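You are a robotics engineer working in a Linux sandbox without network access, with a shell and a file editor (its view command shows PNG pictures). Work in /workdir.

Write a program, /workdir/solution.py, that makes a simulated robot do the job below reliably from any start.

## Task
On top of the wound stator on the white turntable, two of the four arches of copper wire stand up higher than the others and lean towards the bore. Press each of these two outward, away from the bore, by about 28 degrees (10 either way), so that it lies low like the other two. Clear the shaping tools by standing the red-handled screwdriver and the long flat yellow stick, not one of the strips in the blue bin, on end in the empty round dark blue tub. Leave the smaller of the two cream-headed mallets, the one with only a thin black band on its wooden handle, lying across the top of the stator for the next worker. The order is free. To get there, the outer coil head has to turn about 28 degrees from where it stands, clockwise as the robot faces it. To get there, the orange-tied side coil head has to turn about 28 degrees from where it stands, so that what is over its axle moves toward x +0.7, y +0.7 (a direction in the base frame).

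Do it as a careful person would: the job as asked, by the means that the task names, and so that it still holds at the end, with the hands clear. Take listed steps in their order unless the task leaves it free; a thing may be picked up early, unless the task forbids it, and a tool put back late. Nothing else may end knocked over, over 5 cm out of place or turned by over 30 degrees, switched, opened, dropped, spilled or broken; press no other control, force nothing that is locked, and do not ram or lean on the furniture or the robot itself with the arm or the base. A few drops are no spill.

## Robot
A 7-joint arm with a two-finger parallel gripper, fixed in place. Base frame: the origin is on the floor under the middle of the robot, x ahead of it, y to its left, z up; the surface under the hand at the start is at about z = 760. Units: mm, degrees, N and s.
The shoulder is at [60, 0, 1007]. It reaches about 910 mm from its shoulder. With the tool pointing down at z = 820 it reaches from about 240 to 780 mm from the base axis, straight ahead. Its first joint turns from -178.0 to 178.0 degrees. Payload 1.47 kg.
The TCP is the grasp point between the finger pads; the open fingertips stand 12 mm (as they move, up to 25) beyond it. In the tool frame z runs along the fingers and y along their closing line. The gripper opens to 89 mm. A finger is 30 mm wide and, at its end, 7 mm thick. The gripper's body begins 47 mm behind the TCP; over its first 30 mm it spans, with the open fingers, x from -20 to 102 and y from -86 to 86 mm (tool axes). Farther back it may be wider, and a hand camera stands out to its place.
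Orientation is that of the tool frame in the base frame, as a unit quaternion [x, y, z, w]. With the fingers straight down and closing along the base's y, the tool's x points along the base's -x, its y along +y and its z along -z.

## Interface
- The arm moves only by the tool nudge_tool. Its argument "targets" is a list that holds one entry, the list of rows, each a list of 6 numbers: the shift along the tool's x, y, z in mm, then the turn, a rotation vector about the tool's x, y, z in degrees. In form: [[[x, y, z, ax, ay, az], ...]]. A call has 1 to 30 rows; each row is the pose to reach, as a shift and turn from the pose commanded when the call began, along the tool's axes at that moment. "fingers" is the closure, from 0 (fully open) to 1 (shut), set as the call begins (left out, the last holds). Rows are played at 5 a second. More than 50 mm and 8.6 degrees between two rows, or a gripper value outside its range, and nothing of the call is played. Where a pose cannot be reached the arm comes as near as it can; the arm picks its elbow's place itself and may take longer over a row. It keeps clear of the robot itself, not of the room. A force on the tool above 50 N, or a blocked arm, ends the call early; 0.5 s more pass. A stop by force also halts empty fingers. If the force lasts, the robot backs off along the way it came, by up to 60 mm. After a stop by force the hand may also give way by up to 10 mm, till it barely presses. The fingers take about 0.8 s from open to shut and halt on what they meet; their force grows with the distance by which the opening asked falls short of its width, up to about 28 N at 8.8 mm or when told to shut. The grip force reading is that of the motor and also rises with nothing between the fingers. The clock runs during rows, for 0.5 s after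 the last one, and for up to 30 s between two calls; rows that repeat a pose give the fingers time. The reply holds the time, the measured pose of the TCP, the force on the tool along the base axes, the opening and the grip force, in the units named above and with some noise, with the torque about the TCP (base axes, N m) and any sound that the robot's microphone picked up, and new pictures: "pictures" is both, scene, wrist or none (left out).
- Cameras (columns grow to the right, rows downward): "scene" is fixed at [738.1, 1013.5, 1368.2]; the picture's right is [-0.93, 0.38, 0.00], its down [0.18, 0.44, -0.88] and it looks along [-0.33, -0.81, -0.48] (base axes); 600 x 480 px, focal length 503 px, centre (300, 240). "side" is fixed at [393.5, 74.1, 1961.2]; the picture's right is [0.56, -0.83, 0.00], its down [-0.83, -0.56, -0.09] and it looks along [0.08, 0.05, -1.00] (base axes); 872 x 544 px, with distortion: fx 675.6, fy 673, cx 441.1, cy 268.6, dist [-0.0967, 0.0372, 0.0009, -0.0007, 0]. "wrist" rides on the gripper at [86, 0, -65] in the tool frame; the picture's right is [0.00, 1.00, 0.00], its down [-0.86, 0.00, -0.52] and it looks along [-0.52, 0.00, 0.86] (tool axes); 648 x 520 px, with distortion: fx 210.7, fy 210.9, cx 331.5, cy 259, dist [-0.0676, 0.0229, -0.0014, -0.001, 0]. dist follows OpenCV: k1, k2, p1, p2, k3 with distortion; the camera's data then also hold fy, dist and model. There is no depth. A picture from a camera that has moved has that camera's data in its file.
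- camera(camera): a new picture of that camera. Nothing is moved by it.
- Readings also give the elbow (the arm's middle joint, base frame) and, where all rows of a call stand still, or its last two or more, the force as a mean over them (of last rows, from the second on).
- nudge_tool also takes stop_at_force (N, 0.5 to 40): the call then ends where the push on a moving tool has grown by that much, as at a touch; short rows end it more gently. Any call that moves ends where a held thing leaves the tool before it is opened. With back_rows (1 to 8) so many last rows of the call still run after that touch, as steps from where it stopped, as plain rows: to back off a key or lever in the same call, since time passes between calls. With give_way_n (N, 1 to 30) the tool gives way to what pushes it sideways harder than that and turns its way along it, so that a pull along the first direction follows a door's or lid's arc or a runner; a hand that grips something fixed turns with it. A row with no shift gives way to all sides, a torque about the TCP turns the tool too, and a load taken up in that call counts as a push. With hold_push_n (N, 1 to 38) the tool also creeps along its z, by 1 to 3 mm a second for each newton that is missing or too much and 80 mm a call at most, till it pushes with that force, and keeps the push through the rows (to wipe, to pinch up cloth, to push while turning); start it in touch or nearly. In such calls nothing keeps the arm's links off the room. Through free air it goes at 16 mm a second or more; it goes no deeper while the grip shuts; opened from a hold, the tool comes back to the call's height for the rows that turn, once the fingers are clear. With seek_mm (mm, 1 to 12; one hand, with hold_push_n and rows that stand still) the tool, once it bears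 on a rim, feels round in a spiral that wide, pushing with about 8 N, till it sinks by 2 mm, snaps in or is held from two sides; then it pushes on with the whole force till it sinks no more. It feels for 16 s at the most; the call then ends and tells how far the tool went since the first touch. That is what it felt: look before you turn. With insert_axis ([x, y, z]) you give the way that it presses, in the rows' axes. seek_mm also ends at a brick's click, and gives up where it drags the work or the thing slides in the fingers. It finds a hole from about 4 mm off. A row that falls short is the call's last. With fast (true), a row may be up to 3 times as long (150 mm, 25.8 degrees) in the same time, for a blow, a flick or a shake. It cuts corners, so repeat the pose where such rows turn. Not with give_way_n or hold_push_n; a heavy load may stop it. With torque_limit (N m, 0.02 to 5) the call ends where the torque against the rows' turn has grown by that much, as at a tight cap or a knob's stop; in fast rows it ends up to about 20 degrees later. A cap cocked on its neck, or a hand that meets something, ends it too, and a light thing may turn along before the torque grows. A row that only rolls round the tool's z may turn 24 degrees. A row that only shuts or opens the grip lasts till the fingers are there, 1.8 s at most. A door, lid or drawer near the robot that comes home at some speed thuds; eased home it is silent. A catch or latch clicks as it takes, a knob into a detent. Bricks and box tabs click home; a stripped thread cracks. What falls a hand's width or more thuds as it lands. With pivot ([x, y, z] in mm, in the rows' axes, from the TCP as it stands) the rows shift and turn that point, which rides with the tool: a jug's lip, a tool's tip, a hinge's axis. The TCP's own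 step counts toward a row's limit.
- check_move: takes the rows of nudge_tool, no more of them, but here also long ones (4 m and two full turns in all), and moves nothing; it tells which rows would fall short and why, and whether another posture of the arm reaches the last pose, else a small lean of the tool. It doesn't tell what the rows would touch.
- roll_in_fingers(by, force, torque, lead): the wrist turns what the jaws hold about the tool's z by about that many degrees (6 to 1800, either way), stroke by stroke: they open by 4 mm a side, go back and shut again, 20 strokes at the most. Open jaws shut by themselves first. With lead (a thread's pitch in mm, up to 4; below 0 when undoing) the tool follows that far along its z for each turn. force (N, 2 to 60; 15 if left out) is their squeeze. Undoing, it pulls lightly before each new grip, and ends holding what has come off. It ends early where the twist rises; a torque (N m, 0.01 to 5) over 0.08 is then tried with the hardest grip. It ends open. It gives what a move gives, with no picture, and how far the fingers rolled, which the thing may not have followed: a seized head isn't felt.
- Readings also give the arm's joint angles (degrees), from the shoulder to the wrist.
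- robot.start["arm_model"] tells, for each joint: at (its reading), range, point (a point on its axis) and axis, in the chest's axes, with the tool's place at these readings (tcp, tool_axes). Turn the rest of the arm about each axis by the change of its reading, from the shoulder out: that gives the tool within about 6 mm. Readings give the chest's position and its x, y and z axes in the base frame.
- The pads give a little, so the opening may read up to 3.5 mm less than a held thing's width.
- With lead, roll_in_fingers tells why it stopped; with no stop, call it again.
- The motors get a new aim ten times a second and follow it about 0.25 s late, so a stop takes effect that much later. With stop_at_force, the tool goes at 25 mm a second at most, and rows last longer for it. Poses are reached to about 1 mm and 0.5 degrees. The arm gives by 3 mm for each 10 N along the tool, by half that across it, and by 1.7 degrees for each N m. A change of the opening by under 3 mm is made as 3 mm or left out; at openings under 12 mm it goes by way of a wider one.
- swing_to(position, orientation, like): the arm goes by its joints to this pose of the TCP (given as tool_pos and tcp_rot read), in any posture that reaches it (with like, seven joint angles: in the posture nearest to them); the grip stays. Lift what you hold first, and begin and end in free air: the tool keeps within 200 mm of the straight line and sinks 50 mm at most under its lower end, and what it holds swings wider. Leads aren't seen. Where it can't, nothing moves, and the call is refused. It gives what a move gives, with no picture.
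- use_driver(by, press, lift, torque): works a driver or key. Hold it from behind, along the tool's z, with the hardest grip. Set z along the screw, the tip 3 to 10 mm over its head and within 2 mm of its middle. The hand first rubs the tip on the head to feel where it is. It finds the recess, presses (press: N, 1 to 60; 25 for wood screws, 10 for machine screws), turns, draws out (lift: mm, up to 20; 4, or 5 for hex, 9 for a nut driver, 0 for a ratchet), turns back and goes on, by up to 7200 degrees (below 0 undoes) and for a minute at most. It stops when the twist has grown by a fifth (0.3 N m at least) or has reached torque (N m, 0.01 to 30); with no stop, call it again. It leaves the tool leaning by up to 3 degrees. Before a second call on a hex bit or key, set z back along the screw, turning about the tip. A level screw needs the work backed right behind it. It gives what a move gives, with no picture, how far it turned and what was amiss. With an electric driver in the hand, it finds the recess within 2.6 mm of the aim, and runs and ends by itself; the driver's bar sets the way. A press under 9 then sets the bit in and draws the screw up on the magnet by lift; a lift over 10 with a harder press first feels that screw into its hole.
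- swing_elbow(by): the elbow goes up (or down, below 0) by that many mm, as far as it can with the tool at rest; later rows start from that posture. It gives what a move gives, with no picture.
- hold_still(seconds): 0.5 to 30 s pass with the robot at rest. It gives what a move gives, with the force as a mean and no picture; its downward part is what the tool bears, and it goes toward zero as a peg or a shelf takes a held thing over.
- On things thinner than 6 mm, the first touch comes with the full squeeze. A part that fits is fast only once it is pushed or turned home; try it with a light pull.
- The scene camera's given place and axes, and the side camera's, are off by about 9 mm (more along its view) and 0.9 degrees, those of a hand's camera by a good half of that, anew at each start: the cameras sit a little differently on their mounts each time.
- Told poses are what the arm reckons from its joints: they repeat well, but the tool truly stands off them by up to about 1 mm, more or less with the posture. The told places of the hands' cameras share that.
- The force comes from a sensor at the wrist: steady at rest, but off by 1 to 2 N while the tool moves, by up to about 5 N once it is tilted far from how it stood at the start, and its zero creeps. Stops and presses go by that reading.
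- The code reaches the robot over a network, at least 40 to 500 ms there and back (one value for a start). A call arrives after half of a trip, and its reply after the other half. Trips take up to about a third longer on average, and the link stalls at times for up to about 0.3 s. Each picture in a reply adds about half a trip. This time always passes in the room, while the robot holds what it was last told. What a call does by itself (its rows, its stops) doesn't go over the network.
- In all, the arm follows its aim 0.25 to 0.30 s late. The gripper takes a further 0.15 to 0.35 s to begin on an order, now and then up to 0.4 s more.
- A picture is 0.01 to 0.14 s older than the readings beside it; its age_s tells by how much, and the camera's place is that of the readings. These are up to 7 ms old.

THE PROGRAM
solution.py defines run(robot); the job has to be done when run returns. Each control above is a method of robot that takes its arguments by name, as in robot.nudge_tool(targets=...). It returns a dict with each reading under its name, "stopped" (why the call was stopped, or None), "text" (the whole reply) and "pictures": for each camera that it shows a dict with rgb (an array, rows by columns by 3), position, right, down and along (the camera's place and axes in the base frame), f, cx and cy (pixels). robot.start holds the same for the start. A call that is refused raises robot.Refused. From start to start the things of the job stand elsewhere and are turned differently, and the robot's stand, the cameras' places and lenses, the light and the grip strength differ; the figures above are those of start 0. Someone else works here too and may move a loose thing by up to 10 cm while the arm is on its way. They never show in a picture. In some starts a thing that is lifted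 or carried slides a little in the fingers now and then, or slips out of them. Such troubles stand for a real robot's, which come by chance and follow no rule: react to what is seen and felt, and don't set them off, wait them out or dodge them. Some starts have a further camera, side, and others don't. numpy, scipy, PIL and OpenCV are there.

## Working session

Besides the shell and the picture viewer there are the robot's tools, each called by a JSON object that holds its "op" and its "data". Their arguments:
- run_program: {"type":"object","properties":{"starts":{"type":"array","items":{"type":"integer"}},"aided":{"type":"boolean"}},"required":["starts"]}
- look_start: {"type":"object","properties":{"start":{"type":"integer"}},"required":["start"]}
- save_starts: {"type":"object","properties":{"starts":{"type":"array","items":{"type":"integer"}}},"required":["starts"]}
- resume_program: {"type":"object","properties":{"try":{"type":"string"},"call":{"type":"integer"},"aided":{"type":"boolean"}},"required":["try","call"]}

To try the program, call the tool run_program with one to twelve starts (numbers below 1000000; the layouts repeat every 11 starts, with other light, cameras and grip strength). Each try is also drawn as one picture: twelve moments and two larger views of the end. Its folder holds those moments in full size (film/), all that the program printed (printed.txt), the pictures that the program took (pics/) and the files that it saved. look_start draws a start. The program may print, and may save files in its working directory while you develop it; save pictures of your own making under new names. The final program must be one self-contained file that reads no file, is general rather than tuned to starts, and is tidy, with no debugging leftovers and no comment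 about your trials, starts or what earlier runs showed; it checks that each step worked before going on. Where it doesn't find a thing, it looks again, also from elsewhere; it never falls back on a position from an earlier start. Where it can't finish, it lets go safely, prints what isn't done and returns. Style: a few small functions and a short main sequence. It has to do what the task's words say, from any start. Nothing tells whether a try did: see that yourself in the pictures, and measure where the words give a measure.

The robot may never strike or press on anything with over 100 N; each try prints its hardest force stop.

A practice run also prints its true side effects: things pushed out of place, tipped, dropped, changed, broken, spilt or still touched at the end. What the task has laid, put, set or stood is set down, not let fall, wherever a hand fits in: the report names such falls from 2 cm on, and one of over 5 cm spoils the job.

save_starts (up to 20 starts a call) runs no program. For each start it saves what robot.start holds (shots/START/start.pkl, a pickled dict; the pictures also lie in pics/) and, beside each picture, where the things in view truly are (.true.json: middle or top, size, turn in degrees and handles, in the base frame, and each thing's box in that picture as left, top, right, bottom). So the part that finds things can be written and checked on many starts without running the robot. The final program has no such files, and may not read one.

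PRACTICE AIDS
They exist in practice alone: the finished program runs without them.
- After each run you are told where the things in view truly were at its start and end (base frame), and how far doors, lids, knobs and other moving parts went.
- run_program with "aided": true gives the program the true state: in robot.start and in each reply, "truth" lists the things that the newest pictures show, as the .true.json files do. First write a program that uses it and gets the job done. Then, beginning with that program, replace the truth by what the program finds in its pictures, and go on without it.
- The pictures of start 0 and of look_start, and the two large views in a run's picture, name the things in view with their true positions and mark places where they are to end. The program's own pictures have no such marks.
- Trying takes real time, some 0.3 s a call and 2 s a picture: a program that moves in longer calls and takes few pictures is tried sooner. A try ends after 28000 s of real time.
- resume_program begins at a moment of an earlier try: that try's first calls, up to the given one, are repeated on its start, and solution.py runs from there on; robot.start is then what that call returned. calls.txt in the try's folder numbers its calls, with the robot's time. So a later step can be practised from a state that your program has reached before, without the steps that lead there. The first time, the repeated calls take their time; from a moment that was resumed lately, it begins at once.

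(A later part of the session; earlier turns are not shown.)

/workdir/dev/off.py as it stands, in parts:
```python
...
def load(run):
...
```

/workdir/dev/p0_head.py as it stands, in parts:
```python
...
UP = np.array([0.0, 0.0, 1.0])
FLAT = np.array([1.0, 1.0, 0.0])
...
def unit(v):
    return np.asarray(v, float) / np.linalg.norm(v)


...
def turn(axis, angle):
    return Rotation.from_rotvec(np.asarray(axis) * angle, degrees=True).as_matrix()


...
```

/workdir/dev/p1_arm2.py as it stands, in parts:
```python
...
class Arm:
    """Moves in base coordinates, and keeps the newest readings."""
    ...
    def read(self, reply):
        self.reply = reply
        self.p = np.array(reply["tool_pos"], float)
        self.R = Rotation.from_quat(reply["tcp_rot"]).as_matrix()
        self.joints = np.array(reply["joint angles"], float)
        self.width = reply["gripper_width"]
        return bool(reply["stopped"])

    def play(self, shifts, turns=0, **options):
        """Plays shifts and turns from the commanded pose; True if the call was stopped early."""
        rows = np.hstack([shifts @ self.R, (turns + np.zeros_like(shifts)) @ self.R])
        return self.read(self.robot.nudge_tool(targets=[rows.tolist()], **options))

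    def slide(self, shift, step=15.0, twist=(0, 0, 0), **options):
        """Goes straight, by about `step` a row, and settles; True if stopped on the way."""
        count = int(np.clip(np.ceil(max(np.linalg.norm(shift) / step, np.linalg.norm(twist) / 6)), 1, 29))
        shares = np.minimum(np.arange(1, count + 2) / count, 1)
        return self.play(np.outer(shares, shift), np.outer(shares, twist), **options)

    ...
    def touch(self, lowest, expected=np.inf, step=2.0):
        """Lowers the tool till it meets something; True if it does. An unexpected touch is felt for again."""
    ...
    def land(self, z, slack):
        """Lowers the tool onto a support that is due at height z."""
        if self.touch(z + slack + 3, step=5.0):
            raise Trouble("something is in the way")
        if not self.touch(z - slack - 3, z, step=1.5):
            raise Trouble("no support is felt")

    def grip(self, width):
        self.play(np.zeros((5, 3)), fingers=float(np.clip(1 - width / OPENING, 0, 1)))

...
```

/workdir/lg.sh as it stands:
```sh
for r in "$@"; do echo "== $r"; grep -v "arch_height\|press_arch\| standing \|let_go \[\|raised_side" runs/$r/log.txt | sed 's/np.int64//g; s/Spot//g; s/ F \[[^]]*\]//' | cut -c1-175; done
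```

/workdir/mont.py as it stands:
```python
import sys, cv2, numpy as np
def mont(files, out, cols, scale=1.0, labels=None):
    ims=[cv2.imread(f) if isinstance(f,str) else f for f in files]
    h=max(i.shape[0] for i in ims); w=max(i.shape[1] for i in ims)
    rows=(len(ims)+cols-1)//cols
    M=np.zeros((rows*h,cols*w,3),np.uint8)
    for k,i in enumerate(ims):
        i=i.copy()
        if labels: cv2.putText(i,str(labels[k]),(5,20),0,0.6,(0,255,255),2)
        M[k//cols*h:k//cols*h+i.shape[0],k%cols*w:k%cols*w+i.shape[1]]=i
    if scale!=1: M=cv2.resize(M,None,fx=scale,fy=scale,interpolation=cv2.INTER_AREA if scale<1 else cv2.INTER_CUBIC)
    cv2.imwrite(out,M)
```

View /workdir/v/h.png

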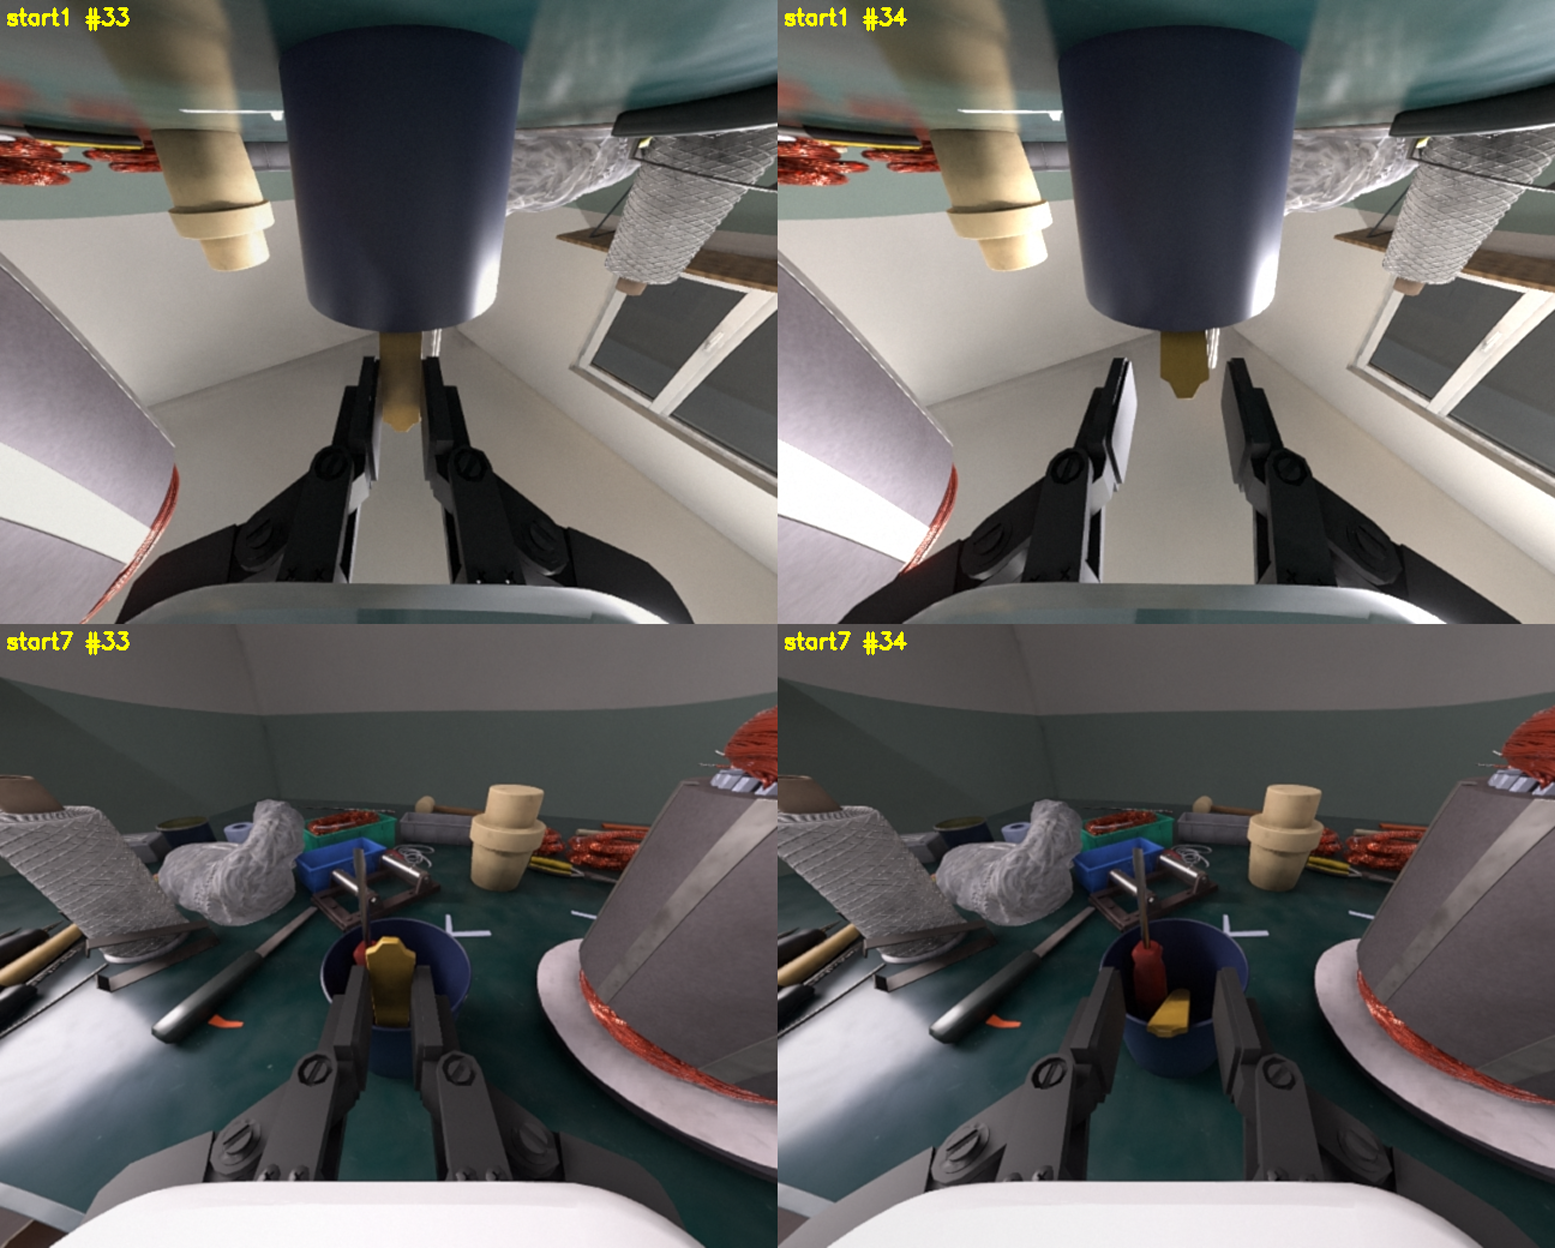

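```bash
cd /workdir; for r in 1 7 9 3 5 8; do echo == $r; grep -A7 "carry_over_tub \[ stick" runs/015_start$r/log.txt | cut -c1-220 | sed 's/Pose(.*) *\] *->/->/'; done; head -3 runs/015_start7/calls.txt; cat dev/off.py; python - <<'E'
import pickle
P,fix=pickle.load(open('runs/015_start7/pics.pkl','rb'))
for k in (31,33,34):
    for t in P[k]['truth']:
        if t['name'].startswith(('yellow slot','dark blue tub')): print(k,t)
E
```

```text
== 1
269.8 carry_over_tub [ stick foot72.5 -> [Pose([392, 340, 875] g91 az30 camz-1.0) [-0.9, -0.5, 0.0]] | p [398.8, 343.5, 985.3] F [-0.7, 2.3, 2.8] w 18.8
277.6 land [ 875.4 12] -> None | p [398.7, 344.1, 875.5] F [-0.8, 2.6, 2.9] w 18.8
282.5   before letting go #33 [59.3, 14.3, 1.3, 158.2, -149.1, 84.4, -4.2] room 7
284.8 let_go [] -> None | p [392.2, 340.2, 875.6] F [-0.6, 2.3, 2.8] w 40.3
285.6   after letting go #34
303.0 spot_in [[#35 #36 #37] tub [453.9, 375.9, 845.0] 130] -> Spot([453.7, 375.5, 845.0] yaw 0 sl 0.0 s 0.50) 
303.0 standing [[#35 #36 #37] [453.7, 375.5, 845.0] screwdriver] -> [438.0, 399.0, 764.0, 11.0]..[453.0, 407.0, 918.0, 11.0] 
303.0 standing [[#35 #36 #37] [453.7, 375.5, 845.0] stick] -> [446.0, 367.0, 764.0, 8.0]..[424.0, 360.0, 907.0, 8.0] 
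== 7
270.6 carry_over_tub [ stick foot72.5 -> [Pose([290, 306, 880] g81 az15 camz1.0) [-1.0, -0.3, 0.0]] | p [296.6, 306.7, 989.2] F [-1.1, 2.8, -0.1] w 18.7
278.4 land [ 879.6 12] -> None | p [297.0, 307.6, 880.1] F [-1.2, 3.0, 0.3] w 18.7
283.2   before letting go #33 [98.9, 40.4, -4.9, 154.1, 77.0, -80.9, 15.2] room 37
285.3 let_go [] -> None | p [290.3, 305.4, 880.1] F [-1.1, 2.9, -0.5] w 41.0
286.1   after letting go #34
302.9 spot_in [[#35 #36 #37] tub [362.3, 325.2, 845.0] 130] -> Spot([361.7, 322.1, 845.0] yaw 0 sl 0.0 s 0.58) 
302.9 standing [[#35 #36 #37] [361.7, 322.1, 845.0] screwdriver] -> [354.0, 346.0, 764.0, 11.0]..[354.0, 338.0, 919.0, 11.0] 
302.9 standing [[#35 #36 #37] [361.7, 322.1, 845.0] stick] -> [354.0, 306.0, 764.0, 8.0]..[313.0, 313.0, 903.0, 8.0] 
== 9
323.3 carry_over_tub [ stick foot72.5 -> [Pose([553, -119, 880] g81 az-0 camz-1.0) [-1.0, 0.0, 0.0]] | p [560.2, -119.8, 989.7] F [-0.7, 1.2, 0.3] w 18.7
331.8 land [ 880.0 12] -> None | p [561.1, -119.9, 879.4] F [-1.2, 0.5, 1.4] w 18.7
337.7   before letting go #33 [-18.5, 8.5, -4.0, 152.2, 155.0, 63.7, 8.7] room 12
340.4 let_go [] -> None | p [552.5, -119.0, 878.9] F [-0.7, 0.9, 0.7] w 40.8
341.5   after letting go #34
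363.6 spot_in [[#35 #36 #37] tub [627.3, -119.3, 845.0] 130] -> Spot([620.9, -127.9, 845.0] yaw 0 sl 0.0 s 0.49) 
363.6 standing [[#35 #36 #37] [620.9, -127.9, 845.0] screwdriver] -> [621.0, -96.0, 764.0, 11.0]..[621.0, -126.0, 916.0, 11.0] 
363.6 standing [[#35 #36 #37] [620.9, -127.9, 845.0] stick] -> [597.0, -152.0, 764.0, 8.0]..[611.0, -152.0, 908.0, 8.0] 
== 3
562.5 carry_over_tub [ stick foot72.5 -> [Pose([595, 10, 872] g100 az-60 camz1.0) [-0.5, 0.9, 0.0]] | p [599.0, 3.1, 981.5] F [1.7, -1.4, -1.1] w 18.4
572.2 land [ 871.6 12] -> None | p [598.9, 2.7, 867.5] F [1.8, -1.5, -0.1] w 18.4
577.1   before letting go #72 [30.2, 43.6, -0.7, 114.7, -94.1, 98.7, 158.2] room 24
579.5 let_go [] -> None | p [594.8, 10.1, 867.6] F [1.8, -1.4, -0.9] w 40.4
580.3   after letting go #73
597.1 spot_in [[#74 #75 #76] tub [629.7, -50.7, 845.0] 130] -> Spot([629.4, -50.7, 845.0] yaw 0 sl 0.0 s 0.54) 
597.1 standing [[#74 #75 #76] [629.4, -50.7, 845.0] screwdriver] -> [653.0, -35.0, 764.0, 11.0]..[661.0, -27.0, 919.0, 11.0] 
597.1 standing [[#74 #75 #76] [629.4, -50.7, 845.0] stick] -> [605.0, -19.0, 764.0, 8.0]..[605.0, -4.0, 908.0, 8.0] 
== 5
387.9 carry_over_tub [ stick foot72.5 -> [Pose([358, 364, 871] g103 az-15 camz1.0) [-1.0, 0.3, 0.0]] | p [365.7, 362.2, 980.9] F [0.2, -0.3, 0.4] w 18.7
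396.4 land [ 870.8 12] -> None | p [366.0, 362.0, 869.9] F [0.6, -0.6, 1.4] w 18.7
401.9   before letting go #49 [81.4, 42.8, 2.7, 120.3, -86.5, 107.3, 162.4] room 16
404.5 let_go [] -> None | p [357.6, 364.5, 870.2] F [0.4, -0.6, 0.2] w 41.0
405.5   after letting go #50
421.6 spot_in [[#51 #52 #53] tub [424.3, 346.6, 845.0] 130] -> Spot([423.9, 347.0, 845.0] yaw 0 sl 0.0 s 0.57) 
421.6 standing [[#51 #52 #53] [423.9, 347.0, 845.0] screwdriver] -> [456.0, 355.0, 764.0, 11.0]..[456.0, 355.0, 919.0, 11.0] 
421.6 standing [[#51 #52 #53] [423.9, 347.0, 845.0] stick] -> [384.0, 355.0, 764.0, 8.0]..[377.0, 369.0, 908.0, 8.0] 
== 8
373.9 carry_over_tub [ stick foot72.5 -> [Pose([497, 27, 875] g92 az-60 camz1.0) [-0.5, 0.9, 0.0]] | p [502.1, 19.1, 984.7] F [-0.8, -0.2, 1.0] w 18.9
384.8 land [ 875.2 12] -> None | p [502.4, 19.4, 868.7] F [-0.4, -0.2, 2.2] w 18.5
390.6   before letting go #42 [37.4, 30.3, 0.8, 131.7, -83.1, 95.0, 162.5] room 26
393.1 let_go [] -> None | p [497.8, 26.5, 869.1] F [-0.7, -0.4, 1.1] w 40.3
394.2   after letting go #43
411.6 spot_in [[#44 #45 #46] tub [533.0, -34.9, 845.0] 130] -> Spot([530.9, -34.7, 845.0] yaw 0 sl 0.0 s 0.54) 
411.6 standing [[#44 #45 #46] [530.9, -34.7, 845.0] screwdriver] -> [555.0, -27.0, 764.0, 11.0]..[547.0, -27.0, 919.0, 11.0] 
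411.6 standing [[#44 #45 #46] [530.9, -34.7, 845.0] stick] -> [515.0, -3.0, 764.0, 8.0]..[508.0, 12.0, 908.0, 8.0] 
1 2.0 s swing_to
2 4.7 s swing_to
3 6.3 s nudge_tool
import pickle,sys
exec(open('dev/clean.py').read())
sys.path.insert(0,'.')
from mont import mont
def load(run):
    P,fix=pickle.load(open(run+'/pics.pkl','rb'))
    k=int(run.split('start')[1])
    class R_:
        start=pickle.load(open(f'shots/{k%11}/start.pkl','rb')); Refused=KeyError
    cell=Cell(R_); cell.fix[:]=fix
    class L:
        def __getitem__(s,i):
            if isinstance(i,slice): return [s[j] for j in range(i.start,i.stop)]
            d=P[i]
            try: return Picture(d,cell.fix,d['width'],d.get('laden',False))
            except TypeError: return Picture(d,cell.fix,d['width'])
    return cell,L(),P
31 {'name': 'dark blue tub', 'centre': [362.0, 326.0, 803.0], 'size': [100.0, 98.0, 85.0], 'yaw': -11.0, 'tilt': 0, 'foot_top_z': [760.0, 845.0]}
31 {'name': 'yellow slot stick', 'centre': [436.0, 487.0, 769.0], 'size': [145.0, 19.0, 3.0], 'yaw': -85.0, 'tilt': 6, 'foot_top_z': [760.0, 778.0]}
33 {'name': 'dark blue tub', 'centre': [361.0, 323.0, 803.0], 'size': [100.0, 98.0, 85.0], 'yaw': -15.0, 'tilt': 1, 'foot_top_z': [760.0, 846.0]}
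33 {'name': 'yellow slot stick', 'centre': [319.0, 314.0, 836.0], 'size': [145.0, 19.0, 3.0], 'yaw': -160.0, 'tilt': 95, 'foot_top_z': [764.0, 908.0]}
34 {'name': 'dark blue tub', 'centre': [361.0, 322.0, 803.0], 'size': [100.0, 98.0, 85.0], 'yaw': -15.0, 'tilt': 0, 'foot_top_z': [760.0, 845.0]}
34 {'name': 'yellow slot stick', 'centre': [350.0, 318.0, 816.0], 'size': [145.0, 19.0, 3.0], 'yaw': -171.0, 'tilt': 136, 'foot_top_z': [764.0, 867.0]}
```

```bash
cd /workdir; awk '$2>385 && $2<407' runs/015_start5/calls.txt; echo; awk '$2>268 && $2<288' runs/015_start7/calls.txt; echo;  awk '$2>321 && $2<347' runs/015_start9/calls.txt; python - <<'E'
import pickle
for r,ks in (('9',(32,33,34,35)),('1',(32,33,34,35))):
  P,fix=pickle.load(open(f'runs/015_start{r}/pics.pkl','rb'))
  for k in ks:
    for t in P[k]['truth']:
        if t['name'].startswith(('yellow slot','dark blue tub','red screw')): print(r,k,t['name'][:6],t['centre'],t['yaw'],t['tilt'])
E
cat dev/build.sh
```

```text
193 386.0 s swing_to
194 387.9 s nudge_tool
195 392.9 s nudge_tool
196 396.4 s nudge_tool
197 397.6 s nudge_tool
198 399.2 s nudge_tool
199 400.8 s nudge_tool
200 401.9 s nudge_tool
201 404.5 s nudge_tool
202 405.5 s nudge_tool

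149 269.1 s swing_to
150 270.6 s nudge_tool
151 275.2 s nudge_tool
152 278.4 s nudge_tool
153 279.4 s nudge_tool
154 280.9 s nudge_tool
155 282.3 s nudge_tool
156 283.2 s nudge_tool
157 285.3 s nudge_tool
158 286.1 s nudge_tool

155 321.6 s swing_to
156 323.3 s nudge_tool
157 328.2 s nudge_tool
158 331.8 s nudge_tool
159 333.1 s nudge_tool
160 334.8 s nudge_tool
161 336.6 s nudge_tool
162 337.7 s nudge_tool
163 340.4 s nudge_tool
164 341.5 s nudge_tool
165 343.9 s nudge_tool
166 346.8 s nudge_tool
9 32 red sc [625.0, -100.0, 841.0] -78.0 90
9 32 dark b [629.0, -120.0, 803.0] -135.0 0
9 32 yellow [656.0, -32.0, 995.0] 177.0 17
9 33 red sc [623.0, -108.0, 841.0] -99.0 90
9 33 dark b [622.0, -129.0, 803.0] -149.0 0
9 33 yellow [582.0, -119.0, 836.0] -176.0 95
9 34 red sc [623.0, -108.0, 841.0] -92.0 90
9 34 dark b [622.0, -129.0, 803.0] -149.0 0
9 34 yellow [580.0, -125.0, 836.0] -142.0 96
9 35 red sc [623.0, -108.0, 841.0] -78.0 90
9 35 dark b [622.0, -129.0, 803.0] -149.0 0
9 35 yellow [607.0, -145.0, 818.0] -84.0 131
1 32 red sc [447.0, 400.0, 841.0] 1.0 90
1 32 dark b [453.0, 377.0, 803.0] -88.0 0
1 32 yellow [400.0, 451.0, 1001.0] -131.0 27
1 33 red sc [446.0, 399.0, 842.0] -143.0 90
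1 33 dark b [452.0, 376.0, 803.0] -88.0 0
1 33 yellow [414.0, 354.0, 836.0] -153.0 95
1 34 red sc [446.0, 400.0, 841.0] 2.0 90
1 34 dark b [452.0, 377.0, 803.0] -88.0 0
1 34 yellow [441.0, 371.0, 815.0] -152.0 136
1 35 red sc [446.0, 400.0, 841.0] 2.0 90
1 35 dark b [452.0, 377.0, 803.0] -88.0 0
1 35 yellow [441.0, 371.0, 815.0] -152.0 136
cd /workdir
cat dev/p0_head.py dev/p1_arm2.py dev/p2_eye.py dev/p3_room.py dev/p4_job.py > dev/clean.py
if [ "$1" = clean ]; then cp dev/clean.py solution.py; else cat dev/clean.py dev/p9_log.py $2 > solution.py; fi
python -c "import ast;ast.parse(open('solution.py').read())" && wc -l solution.py
```

```bash
cd /workdir; cat > dev/x1.py <<'E'

def run(robot):
    arm = Arm(robot)
    T = {}
    def look(tag):
        arm.play(np.zeros((1, 3)), pictures="wrist")
        for t in arm.reply["truth"]: T[t["name"]] = t
        s, tub = T["yellow slot stick"], T.get("dark blue tub")
        rad = None if tub is None else round((np.array(s["centre"]) - tub["centre"]) @ toward, 1)
        print(tag, "rad", rad, "z", s["centre"][2], "tilt", s["tilt"] - 90, "yaw", s["yaw"], "tub", tub and (tub["centre"][:2], tub["yaw"], tub["tilt"]), "F", arm.reply["ft_force"])
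        return rad, s["tilt"] - 90, np.array(s["centre"])
    toward = -unit(arm.R[:, 2] * FLAT)
    arm.land(arm.p[2] - 110, 12)
    for offset, lean in TRIALS:
        arm.slide(UP * 3)
        rad, tilt, mid = look("held")
        foot = mid - 72.5 * (turn(np.cross(UP, toward), tilt) @ UP)
        now = rad - 72.5 * np.sin(np.radians(tilt))
        R = turn(np.cross(UP, toward), lean - tilt)
        p = foot + R @ (arm.p - foot) + (offset - now) * toward
        arm.slide(p - arm.p, 3, np.cross(UP, toward) * (lean - tilt))
        arm.touch(arm.p[2] - 8, arm.p[2] - 3, step=1.0)
        look(f"set {offset} {lean}")
        arm.grip(arm.width + 22)
        robot.hold_still(seconds=3)
        rad, tilt, mid = look("   free")
        if tilt > 35: return
        arm.grip(0)
E
mk(){ cat dev/p0_head.py dev/p1_arm2.py > solution.py; echo "TRIALS=$1" >> solution.py; cat dev/x1.py >> solution.py; }; mk "[(32,6),(30,6),(28,6),(26,6),(24,6),(22,8),(20,10),(18,12),(15,14)]"; tail -5 solution.py
```

```text
        arm.grip(arm.width + 22)
        robot.hold_still(seconds=3)
        rad, tilt, mid = look("   free")
        if tilt > 35: return
        arm.grip(0)
```

{"op": "resume_program", "data": {"try": "015_start5", "call": 194, "aided": true}}

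```text
start 5: the program ran to its end; ended at 462 s after 37 calls; force stops 0; side effects: none; picture: runs/016_start5/film.png
truly, at the start (base frame, mm): outer coil head middle [501.0, 118.0, 971.0], turned to -28.0 degrees (shut -30.0, open 14.0); orange-tied side coil head middle [494.0, 174.0, 973.0], turned to -28.0 degrees (shut -30.0, open 14.0); red screwdriver middle [326.0, 371.0, 769.0], turned -96.0 degrees; dark blue tub middle [423.0, 348.0, 803.0], turned -18.0 degrees; yellow slot stick middle [486.0, 537.0, 769.0], turned -85.0 degrees; small nylon mallet middle [521.0, -54.0, 774.0], turned -154.0 degrees; wound stator middle [468.0, 148.0, 872.0], turned -135.0 degrees; inner coil head middle [438.0, 182.0, 964.0], turned to -0.0 degrees (shut -30.0, open 36.0); untied side coil head middle [438.0, 118.0, 964.0], turned to -0.0 degrees (shut -30.0, open 14.0); thread offcut middle [290.0, 127.0, 761.0]
truly, at the end (base frame, mm): outer coil head middle [509.0, 111.0, 962.0], turned to -0.0 degrees (shut -30.0, open 14.0); orange-tied side coil head middle [502.0, 182.0, 964.0], turned to -1.8 degrees (shut -30.0, open 14.0); red screwdriver middle [451.0, 347.0, 841.0], turned 0.0 degrees; dark blue tub middle [423.0, 348.0, 803.0], turned -18.0 degrees; yellow slot stick middle [405.0, 343.0, 817.0], turned 150.0 degrees; small nylon mallet middle [521.0, -54.0, 774.0], turned -154.0 degrees; wound stator middle [468.0, 148.0, 872.0], turned -135.0 degrees; inner coil head middle [439.0, 182.0, 964.0], turned to -0.2 degrees (shut -30.0, open 36.0); orange tie scrap middle [372.0, 527.0, 760.0], its own corners [[367.0, 543.0, 760.0], [367.0, 528.0, 760.0], [377.0, 511.0, 760.0], [376.0, 543.0, 760.0]], 100% lying open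; paper offcut middle [550.0, 436.0, 760.0], its own corners [[547.0, 448.0, 760.0], [545.0, 424.0, 760.0], [553.0, 424.0, 760.0], [555.0, 447.0, 760.0]], 100% lying open; bent paper strip middle [572.0, 329.0, 760.0], its own corners [[551.0, 346.0, 760.0], [569.0, 289.0, 760.0], [577.0, 292.0, 760.0], [598.0, 352.0, 760.0]], 100% lying open; flat file middle [449.0, 551.0, 767.0], turned -7.0 degrees; turntable middle [470.0, 150.0, 776.0], turned to -0.1 degrees (shut 0.0, open 360.0); turntable base middle [470.0, 150.0, 765.0], turned -90.0 degrees; cradle roller middle [589.0, 487.0, 792.0], turned to -0.0 degrees (shut 0.0, open 360.0); untied side coil head middle [438.0, 118.0, 964.0], turned to -0.3 degrees (shut -30.0, open 14.0)
truly, parts that move: outer coil head turns from -30 (shut) to 14 (open) degrees: -28 at the start, -28 to -0 on the way, -0 at the end; orange-tied side coil head turns from -30 (shut) to 14 (open) degrees: -28 at the start, -28 to -1.8 on the way, -1.8 at the end; inner coil head turns from -30 (shut) to 36 (open) degrees: -0 at the start, -0.2 to -0 on the way, -0.2 at the end; untied side coil head turns from -30 (shut) to 14 (open) degrees: -0 at the start, -0.3 to -0 on the way, -0.3 at the end; turntable turns from 0 (shut) to 360 (open) degrees: 0 at the start, -1.6 to 3.7 on the way, -0.1 at the end; cradle roller turns from 0 (shut) to 360 (open) degrees: -0 at the start, -0 to -0 on the way, -0 at the end; cradle roller turns from 0 (shut) to 360 (open) degrees: -0 at the start, -0 to -0 on the way, -0 at the end; cradle roller turns from 0 (shut) to 360 (open) degrees: -0 at the start, -0 to -0 on the way, -0 at the end
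held rad 32.7 z 839.0 tilt 7 yaw 164.0 tub ([423.0, 348.0], -18.0, 0) F [0.4, -0.5, 0.3]
set 32 6 rad 40.0 z 836.0 tilt 6 yaw 164.0 tub ([423.0, 348.0], -18.0, 0) F [0.6, -0.6, 0.9]
   free rad 42.2 z 836.0 tilt 8 yaw 164.0 tub ([423.0, 348.0], -18.0, 0) F [0.6, -0.3, 0.5]
held rad 42.2 z 839.0 tilt 8 yaw 165.0 tub ([423.0, 348.0], -18.0, 0) F [0.4, -0.6, 0.2]
set 30 6 rad 37.1 z 836.0 tilt 6 yaw 165.0 tub ([423.0, 348.0], -18.0, 0) F [0.4, -0.1, 1.1]
   free rad 41.7 z 835.0 tilt 12 yaw 172.0 tub ([423.0, 348.0], -18.0, 0) F [0.2, -0.2, 0.4]
held rad 41.2 z 838.0 tilt 11 yaw 164.0 tub ([423.0, 348.0], -18.0, 0) F [0.1, -0.2, 0.2]
set 28 6 rad 36.8 z 836.0 tilt 6 yaw 164.0 tub ([423.0, 348.0], -18.0, 0) F [0.4, -0.4, 0.9]
   free rad 41.0 z 835.0 tilt 13 yaw 164.0 tub ([423.0, 348.0], -18.0, 0) F [0.1, -0.7, 0.5]
held rad 41.0 z 837.0 tilt 13 yaw 163.0 tub ([423.0, 348.0], -18.0, 0) F [0.1, -0.5, 0.2]
set 26 6 rad 32.7 z 836.0 tilt 6 yaw 163.0 tub ([423.0, 348.0], -18.0, 0) F [0.6, -0.8, 1.1]
   free rad 16.1 z 817.0 tilt 43 yaw 150.0 tub ([423.0, 348.0], -18.0, 0) F [0.6, -0.7, 0.3]
```

```bash
cd /workdir; cat > dev/x1.py <<'E'

def run(robot):
    arm = Arm(robot)
    T = {}
    def look(tag):
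        arm.play(np.zeros((1, 3)), pictures="wrist")
        for t in arm.reply["truth"]: T[t["name"]] = t
        s, tub, d = T["yellow slot stick"], T.get("dark blue tub"), T.get("red screwdriver")
        rad = None if tub is None else round((np.array(s["centre"]) - tub["centre"]) @ toward, 1)
        print(tag, "rad", rad, "z", s["centre"][2], "tilt", s["tilt"] - 90, "yaw", s["yaw"], "tub", tub and (tub["centre"][:2], tub["yaw"], tub["tilt"]), d and d["tilt"], "F", arm.reply["ft_force"])
    toward = -unit(arm.R[:, 2] * FLAT)
    arm.slide(-3.5 * toward, 3, -1.5 * np.cross(UP, toward))
    arm.land(arm.p[2] - 110, 12)
    arm.slide(UP * 2.5)
    look("held")
    for way in (-1, 1):
        arm.slide(5 * toward, 1, way * 4.5 * np.cross(UP, toward))
        look(f"way {way}")
    arm.touch(arm.p[2] - 7, arm.p[2] - 2.5, step=1.0)
    look("set")
    arm.grip(arm.width + 22)
    robot.hold_still(seconds=3)
    look("free")
E
cat dev/p0_head.py dev/p1_arm2.py dev/x1.py > solution.py
```

```text
(no output)
```

{"op": "resume_program", "data": {"try": "015_start9", "call": 156, "aided": true}}

```text
start 9: the program ran to its end; ended at 354 s after 14 calls; force stops 0; side effects: none; picture: runs/017_start9/film.png
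truly, at the start (base frame, mm): outer coil head middle [509.0, -341.0, 971.0], turned to -28.0 degrees (shut -30.0, open 14.0); orange-tied side coil head middle [543.0, -297.0, 973.0], turned to -28.0 degrees (shut -30.0, open 14.0); red screwdriver middle [548.0, -17.0, 769.0], turned -148.0 degrees; dark blue tub middle [629.0, -120.0, 803.0], turned -135.0 degrees; yellow slot stick middle [794.0, -34.0, 769.0], turned -130.0 degrees; small nylon mallet middle [401.0, -478.0, 774.0], turned 161.0 degrees; wound stator middle [506.0, -297.0, 872.0], turned -180.0 degrees; untied side coil head middle [464.0, -297.0, 964.0], turned to -0.0 degrees (shut -30.0, open 14.0); inner coil head middle [509.0, -252.0, 964.0], turned to -0.0 degrees (shut -30.0, open 36.0)
truly, at the end (base frame, mm): outer coil head middle [511.0, -351.0, 963.0], turned to -2.3 degrees (shut -30.0, open 14.0); orange-tied side coil head middle [553.0, -295.0, 966.0], turned to -5.5 degrees (shut -30.0, open 14.0); red screwdriver middle [624.0, -101.0, 841.0], turned -80.0 degrees; dark blue tub middle [628.0, -121.0, 803.0], turned -137.0 degrees; yellow slot stick middle [585.0, -119.0, 836.0], turned -174.0 degrees; small nylon mallet middle [401.0, -478.0, 774.0], turned 161.0 degrees; wound stator middle [506.0, -297.0, 872.0], turned -178.0 degrees; inner coil head middle [508.0, -253.0, 964.0], turned to -0.2 degrees (shut -30.0, open 36.0); turntable middle [509.0, -297.0, 776.0], turned to 2.1 degrees (shut 0.0, open 360.0); untied side coil head middle [464.0, -299.0, 964.0], turned to -0.4 degrees (shut -30.0, open 14.0); bent paper strip middle [708.0, -242.0, 760.0], its own corners [[705.0, -215.0, 760.0], [677.0, -268.0, 760.0], [686.0, -272.0, 760.0], [743.0, -245.0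, 760.0]], 100% lying open; thread offcut middle [365.0, -186.0, 761.0]; paper offcut middle [768.0, -151.0, 760.0], its own corners [[774.0, -141.0, 760.0], [756.0, -156.0, 760.0], [761.0, -162.0, 760.0], [780.0, -147.0, 760.0]], 100% lying open; orange tie scrap middle [707.0, 39.0, 760.0], its own corners [[714.0, 54.0, 760.0], [704.0, 43.0, 760.0], [699.0, 25.0, 760.0], [720.0, 47.0, 760.0]], 100% lying open; flat file middle [778.0, 2.0, 767.0], turned -52.0 degrees; cradle roller middle [832.0, -143.0, 792.0], turned to -0.0 degrees (shut 0.0, open 360.0)
truly, parts that move: outer coil head turns from -30 (shut) to 14 (open) degrees: -28 at the start, -28 to -2.3 on the way, -2.3 at the end; orange-tied side coil head turns from -30 (shut) to 14 (open) degrees: -28 at the start, -28 to -5.5 on the way, -5.5 at the end; untied side coil head turns from -30 (shut) to 14 (open) degrees: -0 at the start, -0.4 to -0 on the way, -0.4 at the end; inner coil head turns from -30 (shut) to 36 (open) degrees: -0 at the start, -0.2 to -0 on the way, -0.2 at the end; turntable turns from 0 (shut) to 360 (open) degrees: 0 at the start, -4 to 2.9 on the way, 2.1 at the end; long-nose pliers handle turns from 0 (shut) to 32 (open) degrees: 0 at the start, 0 to 0 on the way, 0 at the end; cradle roller turns from 0 (shut) to 360 (open) degrees: -0 at the start, -0 to -0 on the way, -0 at the end; tongs arm turns from 0 (shut) to 17 (open) degrees: -0 at the start, -0 to -0 on the way, -0 at the end
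held rad 37.0 z 838.0 tilt 4 yaw -176.0 tub ([629.0, -120.0], -135.0, 0) 90 F [-0.8, 0.5, 0.2]
way -1 rad 42.0 z 836.0 tilt 2 yaw 179.0 tub ([629.0, -120.0], -135.0, 0) 90 F [-0.5, 0.5, 0.2]
way 1 rad 43.0 z 839.0 tilt 7 yaw -178.0 tub ([628.0, -121.0], -137.0, 0) 90 F [-0.2, 0.3, 0.3]
set rad 43.0 z 836.0 tilt 7 yaw -178.0 tub ([628.0, -121.0], -137.0, 0) 90 F [-0.6, 0.7, 1.1]
free rad 43.0 z 836.0 tilt 7 yaw -174.0 tub ([628.0, -121.0], -137.0, 0) 90 F [-0.8, 0.9, 0.3]
```

```bash
cd /workdir; sh lg.sh 015_start8 | sed -n 8,45p; grep -n "swing off\|refused" runs/015_*/log.txt runs/013_*/log.txt | cut -c1-200
```

```text
172.8 plan_standing [ screwdriver] -> [foot-43 Grasp((68, 1, (0)) [9, 27, 0, 113, 0, 40, 54])] 
181.8   glance [#18] ([542.0, 131.0, 771.4] yaw -46 sl -3.7 s 0.86) off 3.7
188.1 land [ 785.0 4] -> None | p [591.8, 79.5, 784.1] w 27.8
195.3   stop: stopped in row 5: the held thing left the tool; the commande | p [591.7, 79.5, 850.8] w 0.0
195.3 !! pick_up [ screwdriver Grasp((68, 1, (0)) [9, 27, 0, 113, 0, 40, 54])] Trouble('the thing is not in the fingers') | p [591.7, 79.5, 850.8] w 0.0 
195.3 !! stand_tool [ screwdriver] Trouble('the thing is not in the fingers') | p [591.7, 79.5, 850.8] w 0.0 
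196.4   before letting go #19 [8.1, 20.4, 0.4, 110.5, 0.0, 48.9, 54.0] room 51
200.1   after letting go #20
203.0 put_down [ Pose([592, 79, 786] g0 az41 camz0.0)] -> None | p [591.4, 79.3, 961.0] w 21.8
216.2 spot_in [[#21 #22 #23] tub [532.9, -35.1, 845.0] 130] -> ([532.8, -35.0, 845.0] yaw 0 sl 0.0 s 0.66) 
216.2 tools_in_tub [] -> [] 
226.2 spot_in [[#24 #25 #26] screwdriver [544.2, 128.0, 771.4] 130] -> ([546.9, 123.4, 769.9] yaw -44 sl -3.7 s 0.91) 
226.2 plan_standing [ screwdriver] -> [foot-43 Grasp((68, 1, (-10)) [5, 32, 0, 103, 10, 52, 43])] 
236.3   glance [#27] ([543.3, 128.7, 769.9] yaw -45 sl -3.7 s 0.85) off 6.4
242.7 land [ 787.2 4] -> None | p [597.6, 74.0, 786.2] w 28.1
250.2 pick_up [ screwdriver Grasp((68, 1, (-10)) [5, 32, 0, 103, 10, 52, 43])] -> Pose([598, 74, 788] g10 az135 camz-0.2) | p [598.6, 73.6, 853.3] w 6.3
254.7   glance [#28] ([532.6, -35.0, 845.0] yaw 0 sl 0.0 s 0.81) off 0.2
264.7   swing off [30.5, 16.7, 0.0, 131.1, 81.1, -76.7, -32.0] [-70.1, -80.4, 82.3, 151.5, 20.2, 3.7, 58.7]
266.4 carry_over_tub [ screwdriver foot-43 Pose([598, 74, 788] g10 az135 camz-0.2)] -> [Pose([540, -13, 877] g83 az-45 camz1.0) [1.0, 0.3, 0.0]] | p [532.3, -14.8, 987.6] w 6.
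275.1 land [ 877.4 12] -> None | p [533.2, -14.6, 876.8] w 6.3
281.2   before letting go #29 [-72.6, -95.5, 111.9, 149.0, 30.5, 1.4, 81.4] room 19
285.1   after letting go #30
294.2   refused swing, glided Pose([486, -17, 1007] g43 az-35 camz0.7) [-63.6, -68.8, 65.2, 149.2, 59.6, 40.8, 3.1]
294.2   swing off [-44.1, -44.0, 50.1, 153.6, 13.6, 23.3, 35.7] [-63.6, -68.8, 65.2, 149.2, 59.6, 40.8, 3.1]
305.0 spot_in [[#31 #32 #33] tub [532.8, -35.0, 845.0] 130] -> ([533.1, -34.8, 845.0] yaw 0 sl 0.0 s 0.62) 
305.0 tools_in_tub [] -> [screwdriver] 
305.0 stand_tool [ screwdriver] -> None | p [522.4, -78.9, 1059.8] w 88.4
315.2 spot_in [[#34 #35 #36] tub [533.1, -34.8, 845.0] 130] -> ([533.0, -34.9, 845.0] yaw 0 sl 0.0 s 0.62) 
315.2 tools_in_tub [] -> [screwdriver] 
333.2 spot_in [[#37 #38 #39] stick [721.5, 37.5, 767.0] 130] -> ([722.6, 37.1, 764.0] yaw 50 sl 6.6 s 0.94) 
333.2 plan_standing [ stick] -> [foot72.5 Grasp((-40, -1, np.float64(10.0)) [-2, 40, 0, 93, 12, 42, 120])] 
344.6   glance [#40] ([720.3, 36.9, 770.3] yaw 52 sl 6.6 s 0.44) off 2.4
351.0 land [ 787.2 4] -> None | p [694.9, 3.2, 785.2] w 40.0
358.7 pick_up [ stick Grasp((-40, -1, np.float64(10.0)) [-2, 40, 0, 93, 12, 42, 120])] -> Pose([695, 3, 787] g10 az50 camz-0.2) | p [694.3, 3.9, 851.6] w 18.9
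364.5   glance [#41] ([532.5, -34.9, 845.0] yaw 0 sl 0.0 s 0.79) off 0.5
373.9 carry_over_tub [ stick foot72.5 Pose([695, 3, 787] g10 az50 camz-0.2)] -> [Pose([497, 27, 875] g92 az-60 camz1.0) [-0.5, 0.9, 0.0]] | p [502.1, 19.1, 984.7] w 18.9
384.8 land [ 875.2 12] -> None | p [502.4, 19.4, 868.7] w 18.5
390.6   before letting go #42 [37.4, 30.3, 0.8, 131.7, -83.1, 95.0, 162.5] room 26
runs/015_start3/log.txt:2:40.7   refused swing, glided Pose([422, -190, 1095] g51 az-24 camz0.8) [-21.7, -47.1, -7.1, 158.1, -5.3, 18.0, -0.5]
runs/015_start8/log.txt:35:264.7   swing off [30.5, 16.7, 0.0, 131.1, 81.1, -76.7, -32.0] [-70.1, -80.4, 82.3, 151.5, 20.2, 3.7, 58.7]
runs/015_start8/log.txt:41:294.2   refused swing, glided Pose([486, -17, 1007] g43 az-35 camz0.7) [-63.6, -68.8, 65.2, 149.2, 59.6, 40.8, 3.1]
runs/015_start8/log.txt:42:294.2   swing off [-44.1, -44.0, 50.1, 153.6, 13.6, 23.3, 35.7] [-63.6, -68.8, 65.2, 149.2, 59.6, 40.8, 3.1]
```

```bash
cd /workdir; python - <<'E'
s=open('dev/x1.py').read()
i=s.index('    arm.slide(-3.5'); j=s.index('    look("set")')
s=s[:i]+'''    arm.slide(-5.9 * toward, 3, -2.5 * np.cross(UP, toward))
    arm.land(arm.p[2] - 110, 12)
    arm.slide(UP * 4)
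    look("held")
    tip = 2.2 * np.cross(UP, toward)
    arm.slide(10 * toward, 1.5, -tip)
    look("out")
    arm.slide(0 * toward, 1, tip)
    look("back")
    arm.touch(arm.p[2] - 9, arm.p[2] - 4, step=1.0)
'''+s[j:]
open('dev/x1.py','w').write(s)
E
cat dev/p0_head.py dev/p1_arm2.py dev/x1.py > solution.py; grep -n "carry_over_tub \[ stick" runs/015_start{1,3,8}/log.txt | cut -c1-60;  awk '$2>269 && $2<271' runs/015_start1/calls.txt; awk '$2>562 && $2<563' runs/015_start3/calls.txt;  awk '$2>373 && $2<375' runs/015_start8/calls.txt
```

```text
runs/015_start1/log.txt:40:269.8 carry_over_tub [ stick foot
runs/015_start3/log.txt:116:562.5 carry_over_tub [ stick foo
runs/015_start8/log.txt:58:373.9 carry_over_tub [ stick foot
152 269.8 s swing_to
311 562.5 s nudge_tool
178 373.9 s nudge_tool
```

{"op": "resume_program", "data": {"try": "015_start7", "call": 150, "aided": true}}

```text
start 7: the program ran to its end; ended at 296 s after 14 calls; force stops 0; side effects: none; picture: runs/018_start7/film.png
truly, at the start (base frame, mm): outer coil head middle [451.0, 68.0, 971.0], turned to -28.0 degrees (shut -30.0, open 14.0); orange-tied side coil head middle [444.0, 124.0, 973.0], turned to -28.0 degrees (shut -30.0, open 14.0); red screwdriver middle [245.0, 263.0, 769.0], turned -69.0 degrees; dark blue tub middle [362.0, 326.0, 803.0], turned -11.0 degrees; yellow slot stick middle [436.0, 487.0, 769.0], turned -85.0 degrees; small nylon mallet middle [471.0, -104.0, 774.0], turned -154.0 degrees; wound stator middle [418.0, 98.0, 872.0], turned -135.0 degrees; inner coil head middle [388.0, 132.0, 964.0], turned to -0.0 degrees (shut -30.0, open 36.0); untied side coil head middle [388.0, 68.0, 964.0], turned to -0.0 degrees (shut -30.0,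 open 14.0); orange tie scrap middle [322.0, 477.0, 760.0], its own corners [[317.0, 493.0, 760.0], [317.0, 478.0, 760.0], [327.0, 462.0, 760.0], [326.0, 493.0, 760.0]], 100% lying open; flat file middle [399.0, 501.0, 767.0], turned -7.0 degrees
truly, at the end (base frame, mm): outer coil head middle [458.0, 60.0, 962.0], turned to -1.4 degrees (shut -30.0, open 14.0); orange-tied side coil head middle [453.0, 132.0, 963.0], turned to 1.3 degrees (shut -30.0, open 14.0); red screwdriver middle [364.0, 347.0, 841.0], turned -26.0 degrees; dark blue tub middle [360.0, 325.0, 803.0], turned -12.0 degrees; yellow slot stick middle [320.0, 313.0, 836.0], turned -158.0 degrees; small nylon mallet middle [471.0, -104.0, 774.0], turned -154.0 degrees; wound stator middle [418.0, 98.0, 872.0], turned -136.0 degrees; orange tie scrap middle [322.0, 477.0, 760.0], its own corners [[317.0, 493.0, 760.0], [317.0, 478.0, 760.0], [327.0, 462.0, 760.0], [326.0, 493.0, 760.0]], 100% lying open; inner coil head middle [389.0, 132.0, 964.0], turned to -0.1 degrees (shut -30.0, open 36.0); flat file middle [399.0, 501.0, 767.0], turned -7.0 degrees; paper offcut middle [500.0, 386.0, 760.0], its own corners [[497.0, 398.0, 760.0], [495.0, 374.0, 760.0], [503.0, 374.0, 760.0], [505.0, 397.0, 760.0]], 100% lying open; bent paper strip middle [522.0, 279.0, 760.0], its own corners [[501.0, 296.0, 760.0], [519.0, 239.0, 760.0], [527.0, 242.0, 760.0], [548.0, 302.0, 760.0]], 100% lying open; turntable middle [420.0, 100.0, 776.0], turned to -1.2 degrees (shut 0.0, open 360.0); thread offcut middle [240.0, 77.0, 761.0]; untied side coil head middle [387.0, 69.0, 964.0], turned to -0.2 degrees (shut -30.0, open 14.0); turntable base middle [420.0, 100.0, 765.0], turned -90.0 degrees
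truly, parts that move: outer coil head turns from -30 (shut) to 14 (open) degrees: -28 at the start, -28 to -1.4 on the way, -1.4 at the end; orange-tied side coil head turns from -30 (shut) to 14 (open) degrees: -28 at the start, -28 to 1.3 on the way, 1.3 at the end; inner coil head turns from -30 (shut) to 36 (open) degrees: -0 at the start, -0.1 to -0 on the way, -0.1 at the end; untied side coil head turns from -30 (shut) to 14 (open) degrees: -0 at the start, -0.3 to -0 on the way, -0.2 at the end; turntable turns from 0 (shut) to 360 (open) degrees: 0 at the start, -3.8 to 2.9 on the way, -1.2 at the end; cradle roller turns from 0 (shut) to 360 (open) degrees: -0 at the start, -0 to -0 on the way, -0 at the end; tongs arm turns from 0 (shut) to 17 (open) degrees: -0 at the start, -0 to -0 on the way, -0 at the end; cradle roller turns from 0 (shut) to 360 (open) degrees: -0 at the start, -0 to -0 on the way, -0 at the end
held rad 34.5 z 840.0 tilt 3 yaw -153.0 tub ([362.0, 326.0], -11.0, 0) 90 F [-1.2, 3.0, -0.5]
out rad 41.8 z 839.0 tilt 3 yaw -159.0 tub ([360.0, 325.0], -12.0, 0) 90 F [-0.6, 3.0, -0.5]
back rad 40.5 z 840.0 tilt 5 yaw -158.0 tub ([360.0, 325.0], -12.0, 0) 90 F [-1.1, 2.8, -0.5]
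set rad 40.5 z 836.0 tilt 5 yaw -158.0 tub ([360.0, 325.0], -12.0, 0) 90 F [-1.3, 3.0, 0.3]
free rad 41.8 z 836.0 tilt 6 yaw -158.0 tub ([360.0, 325.0], -12.0, 0) 90 F [-1.0, 2.6, -0.6]
```

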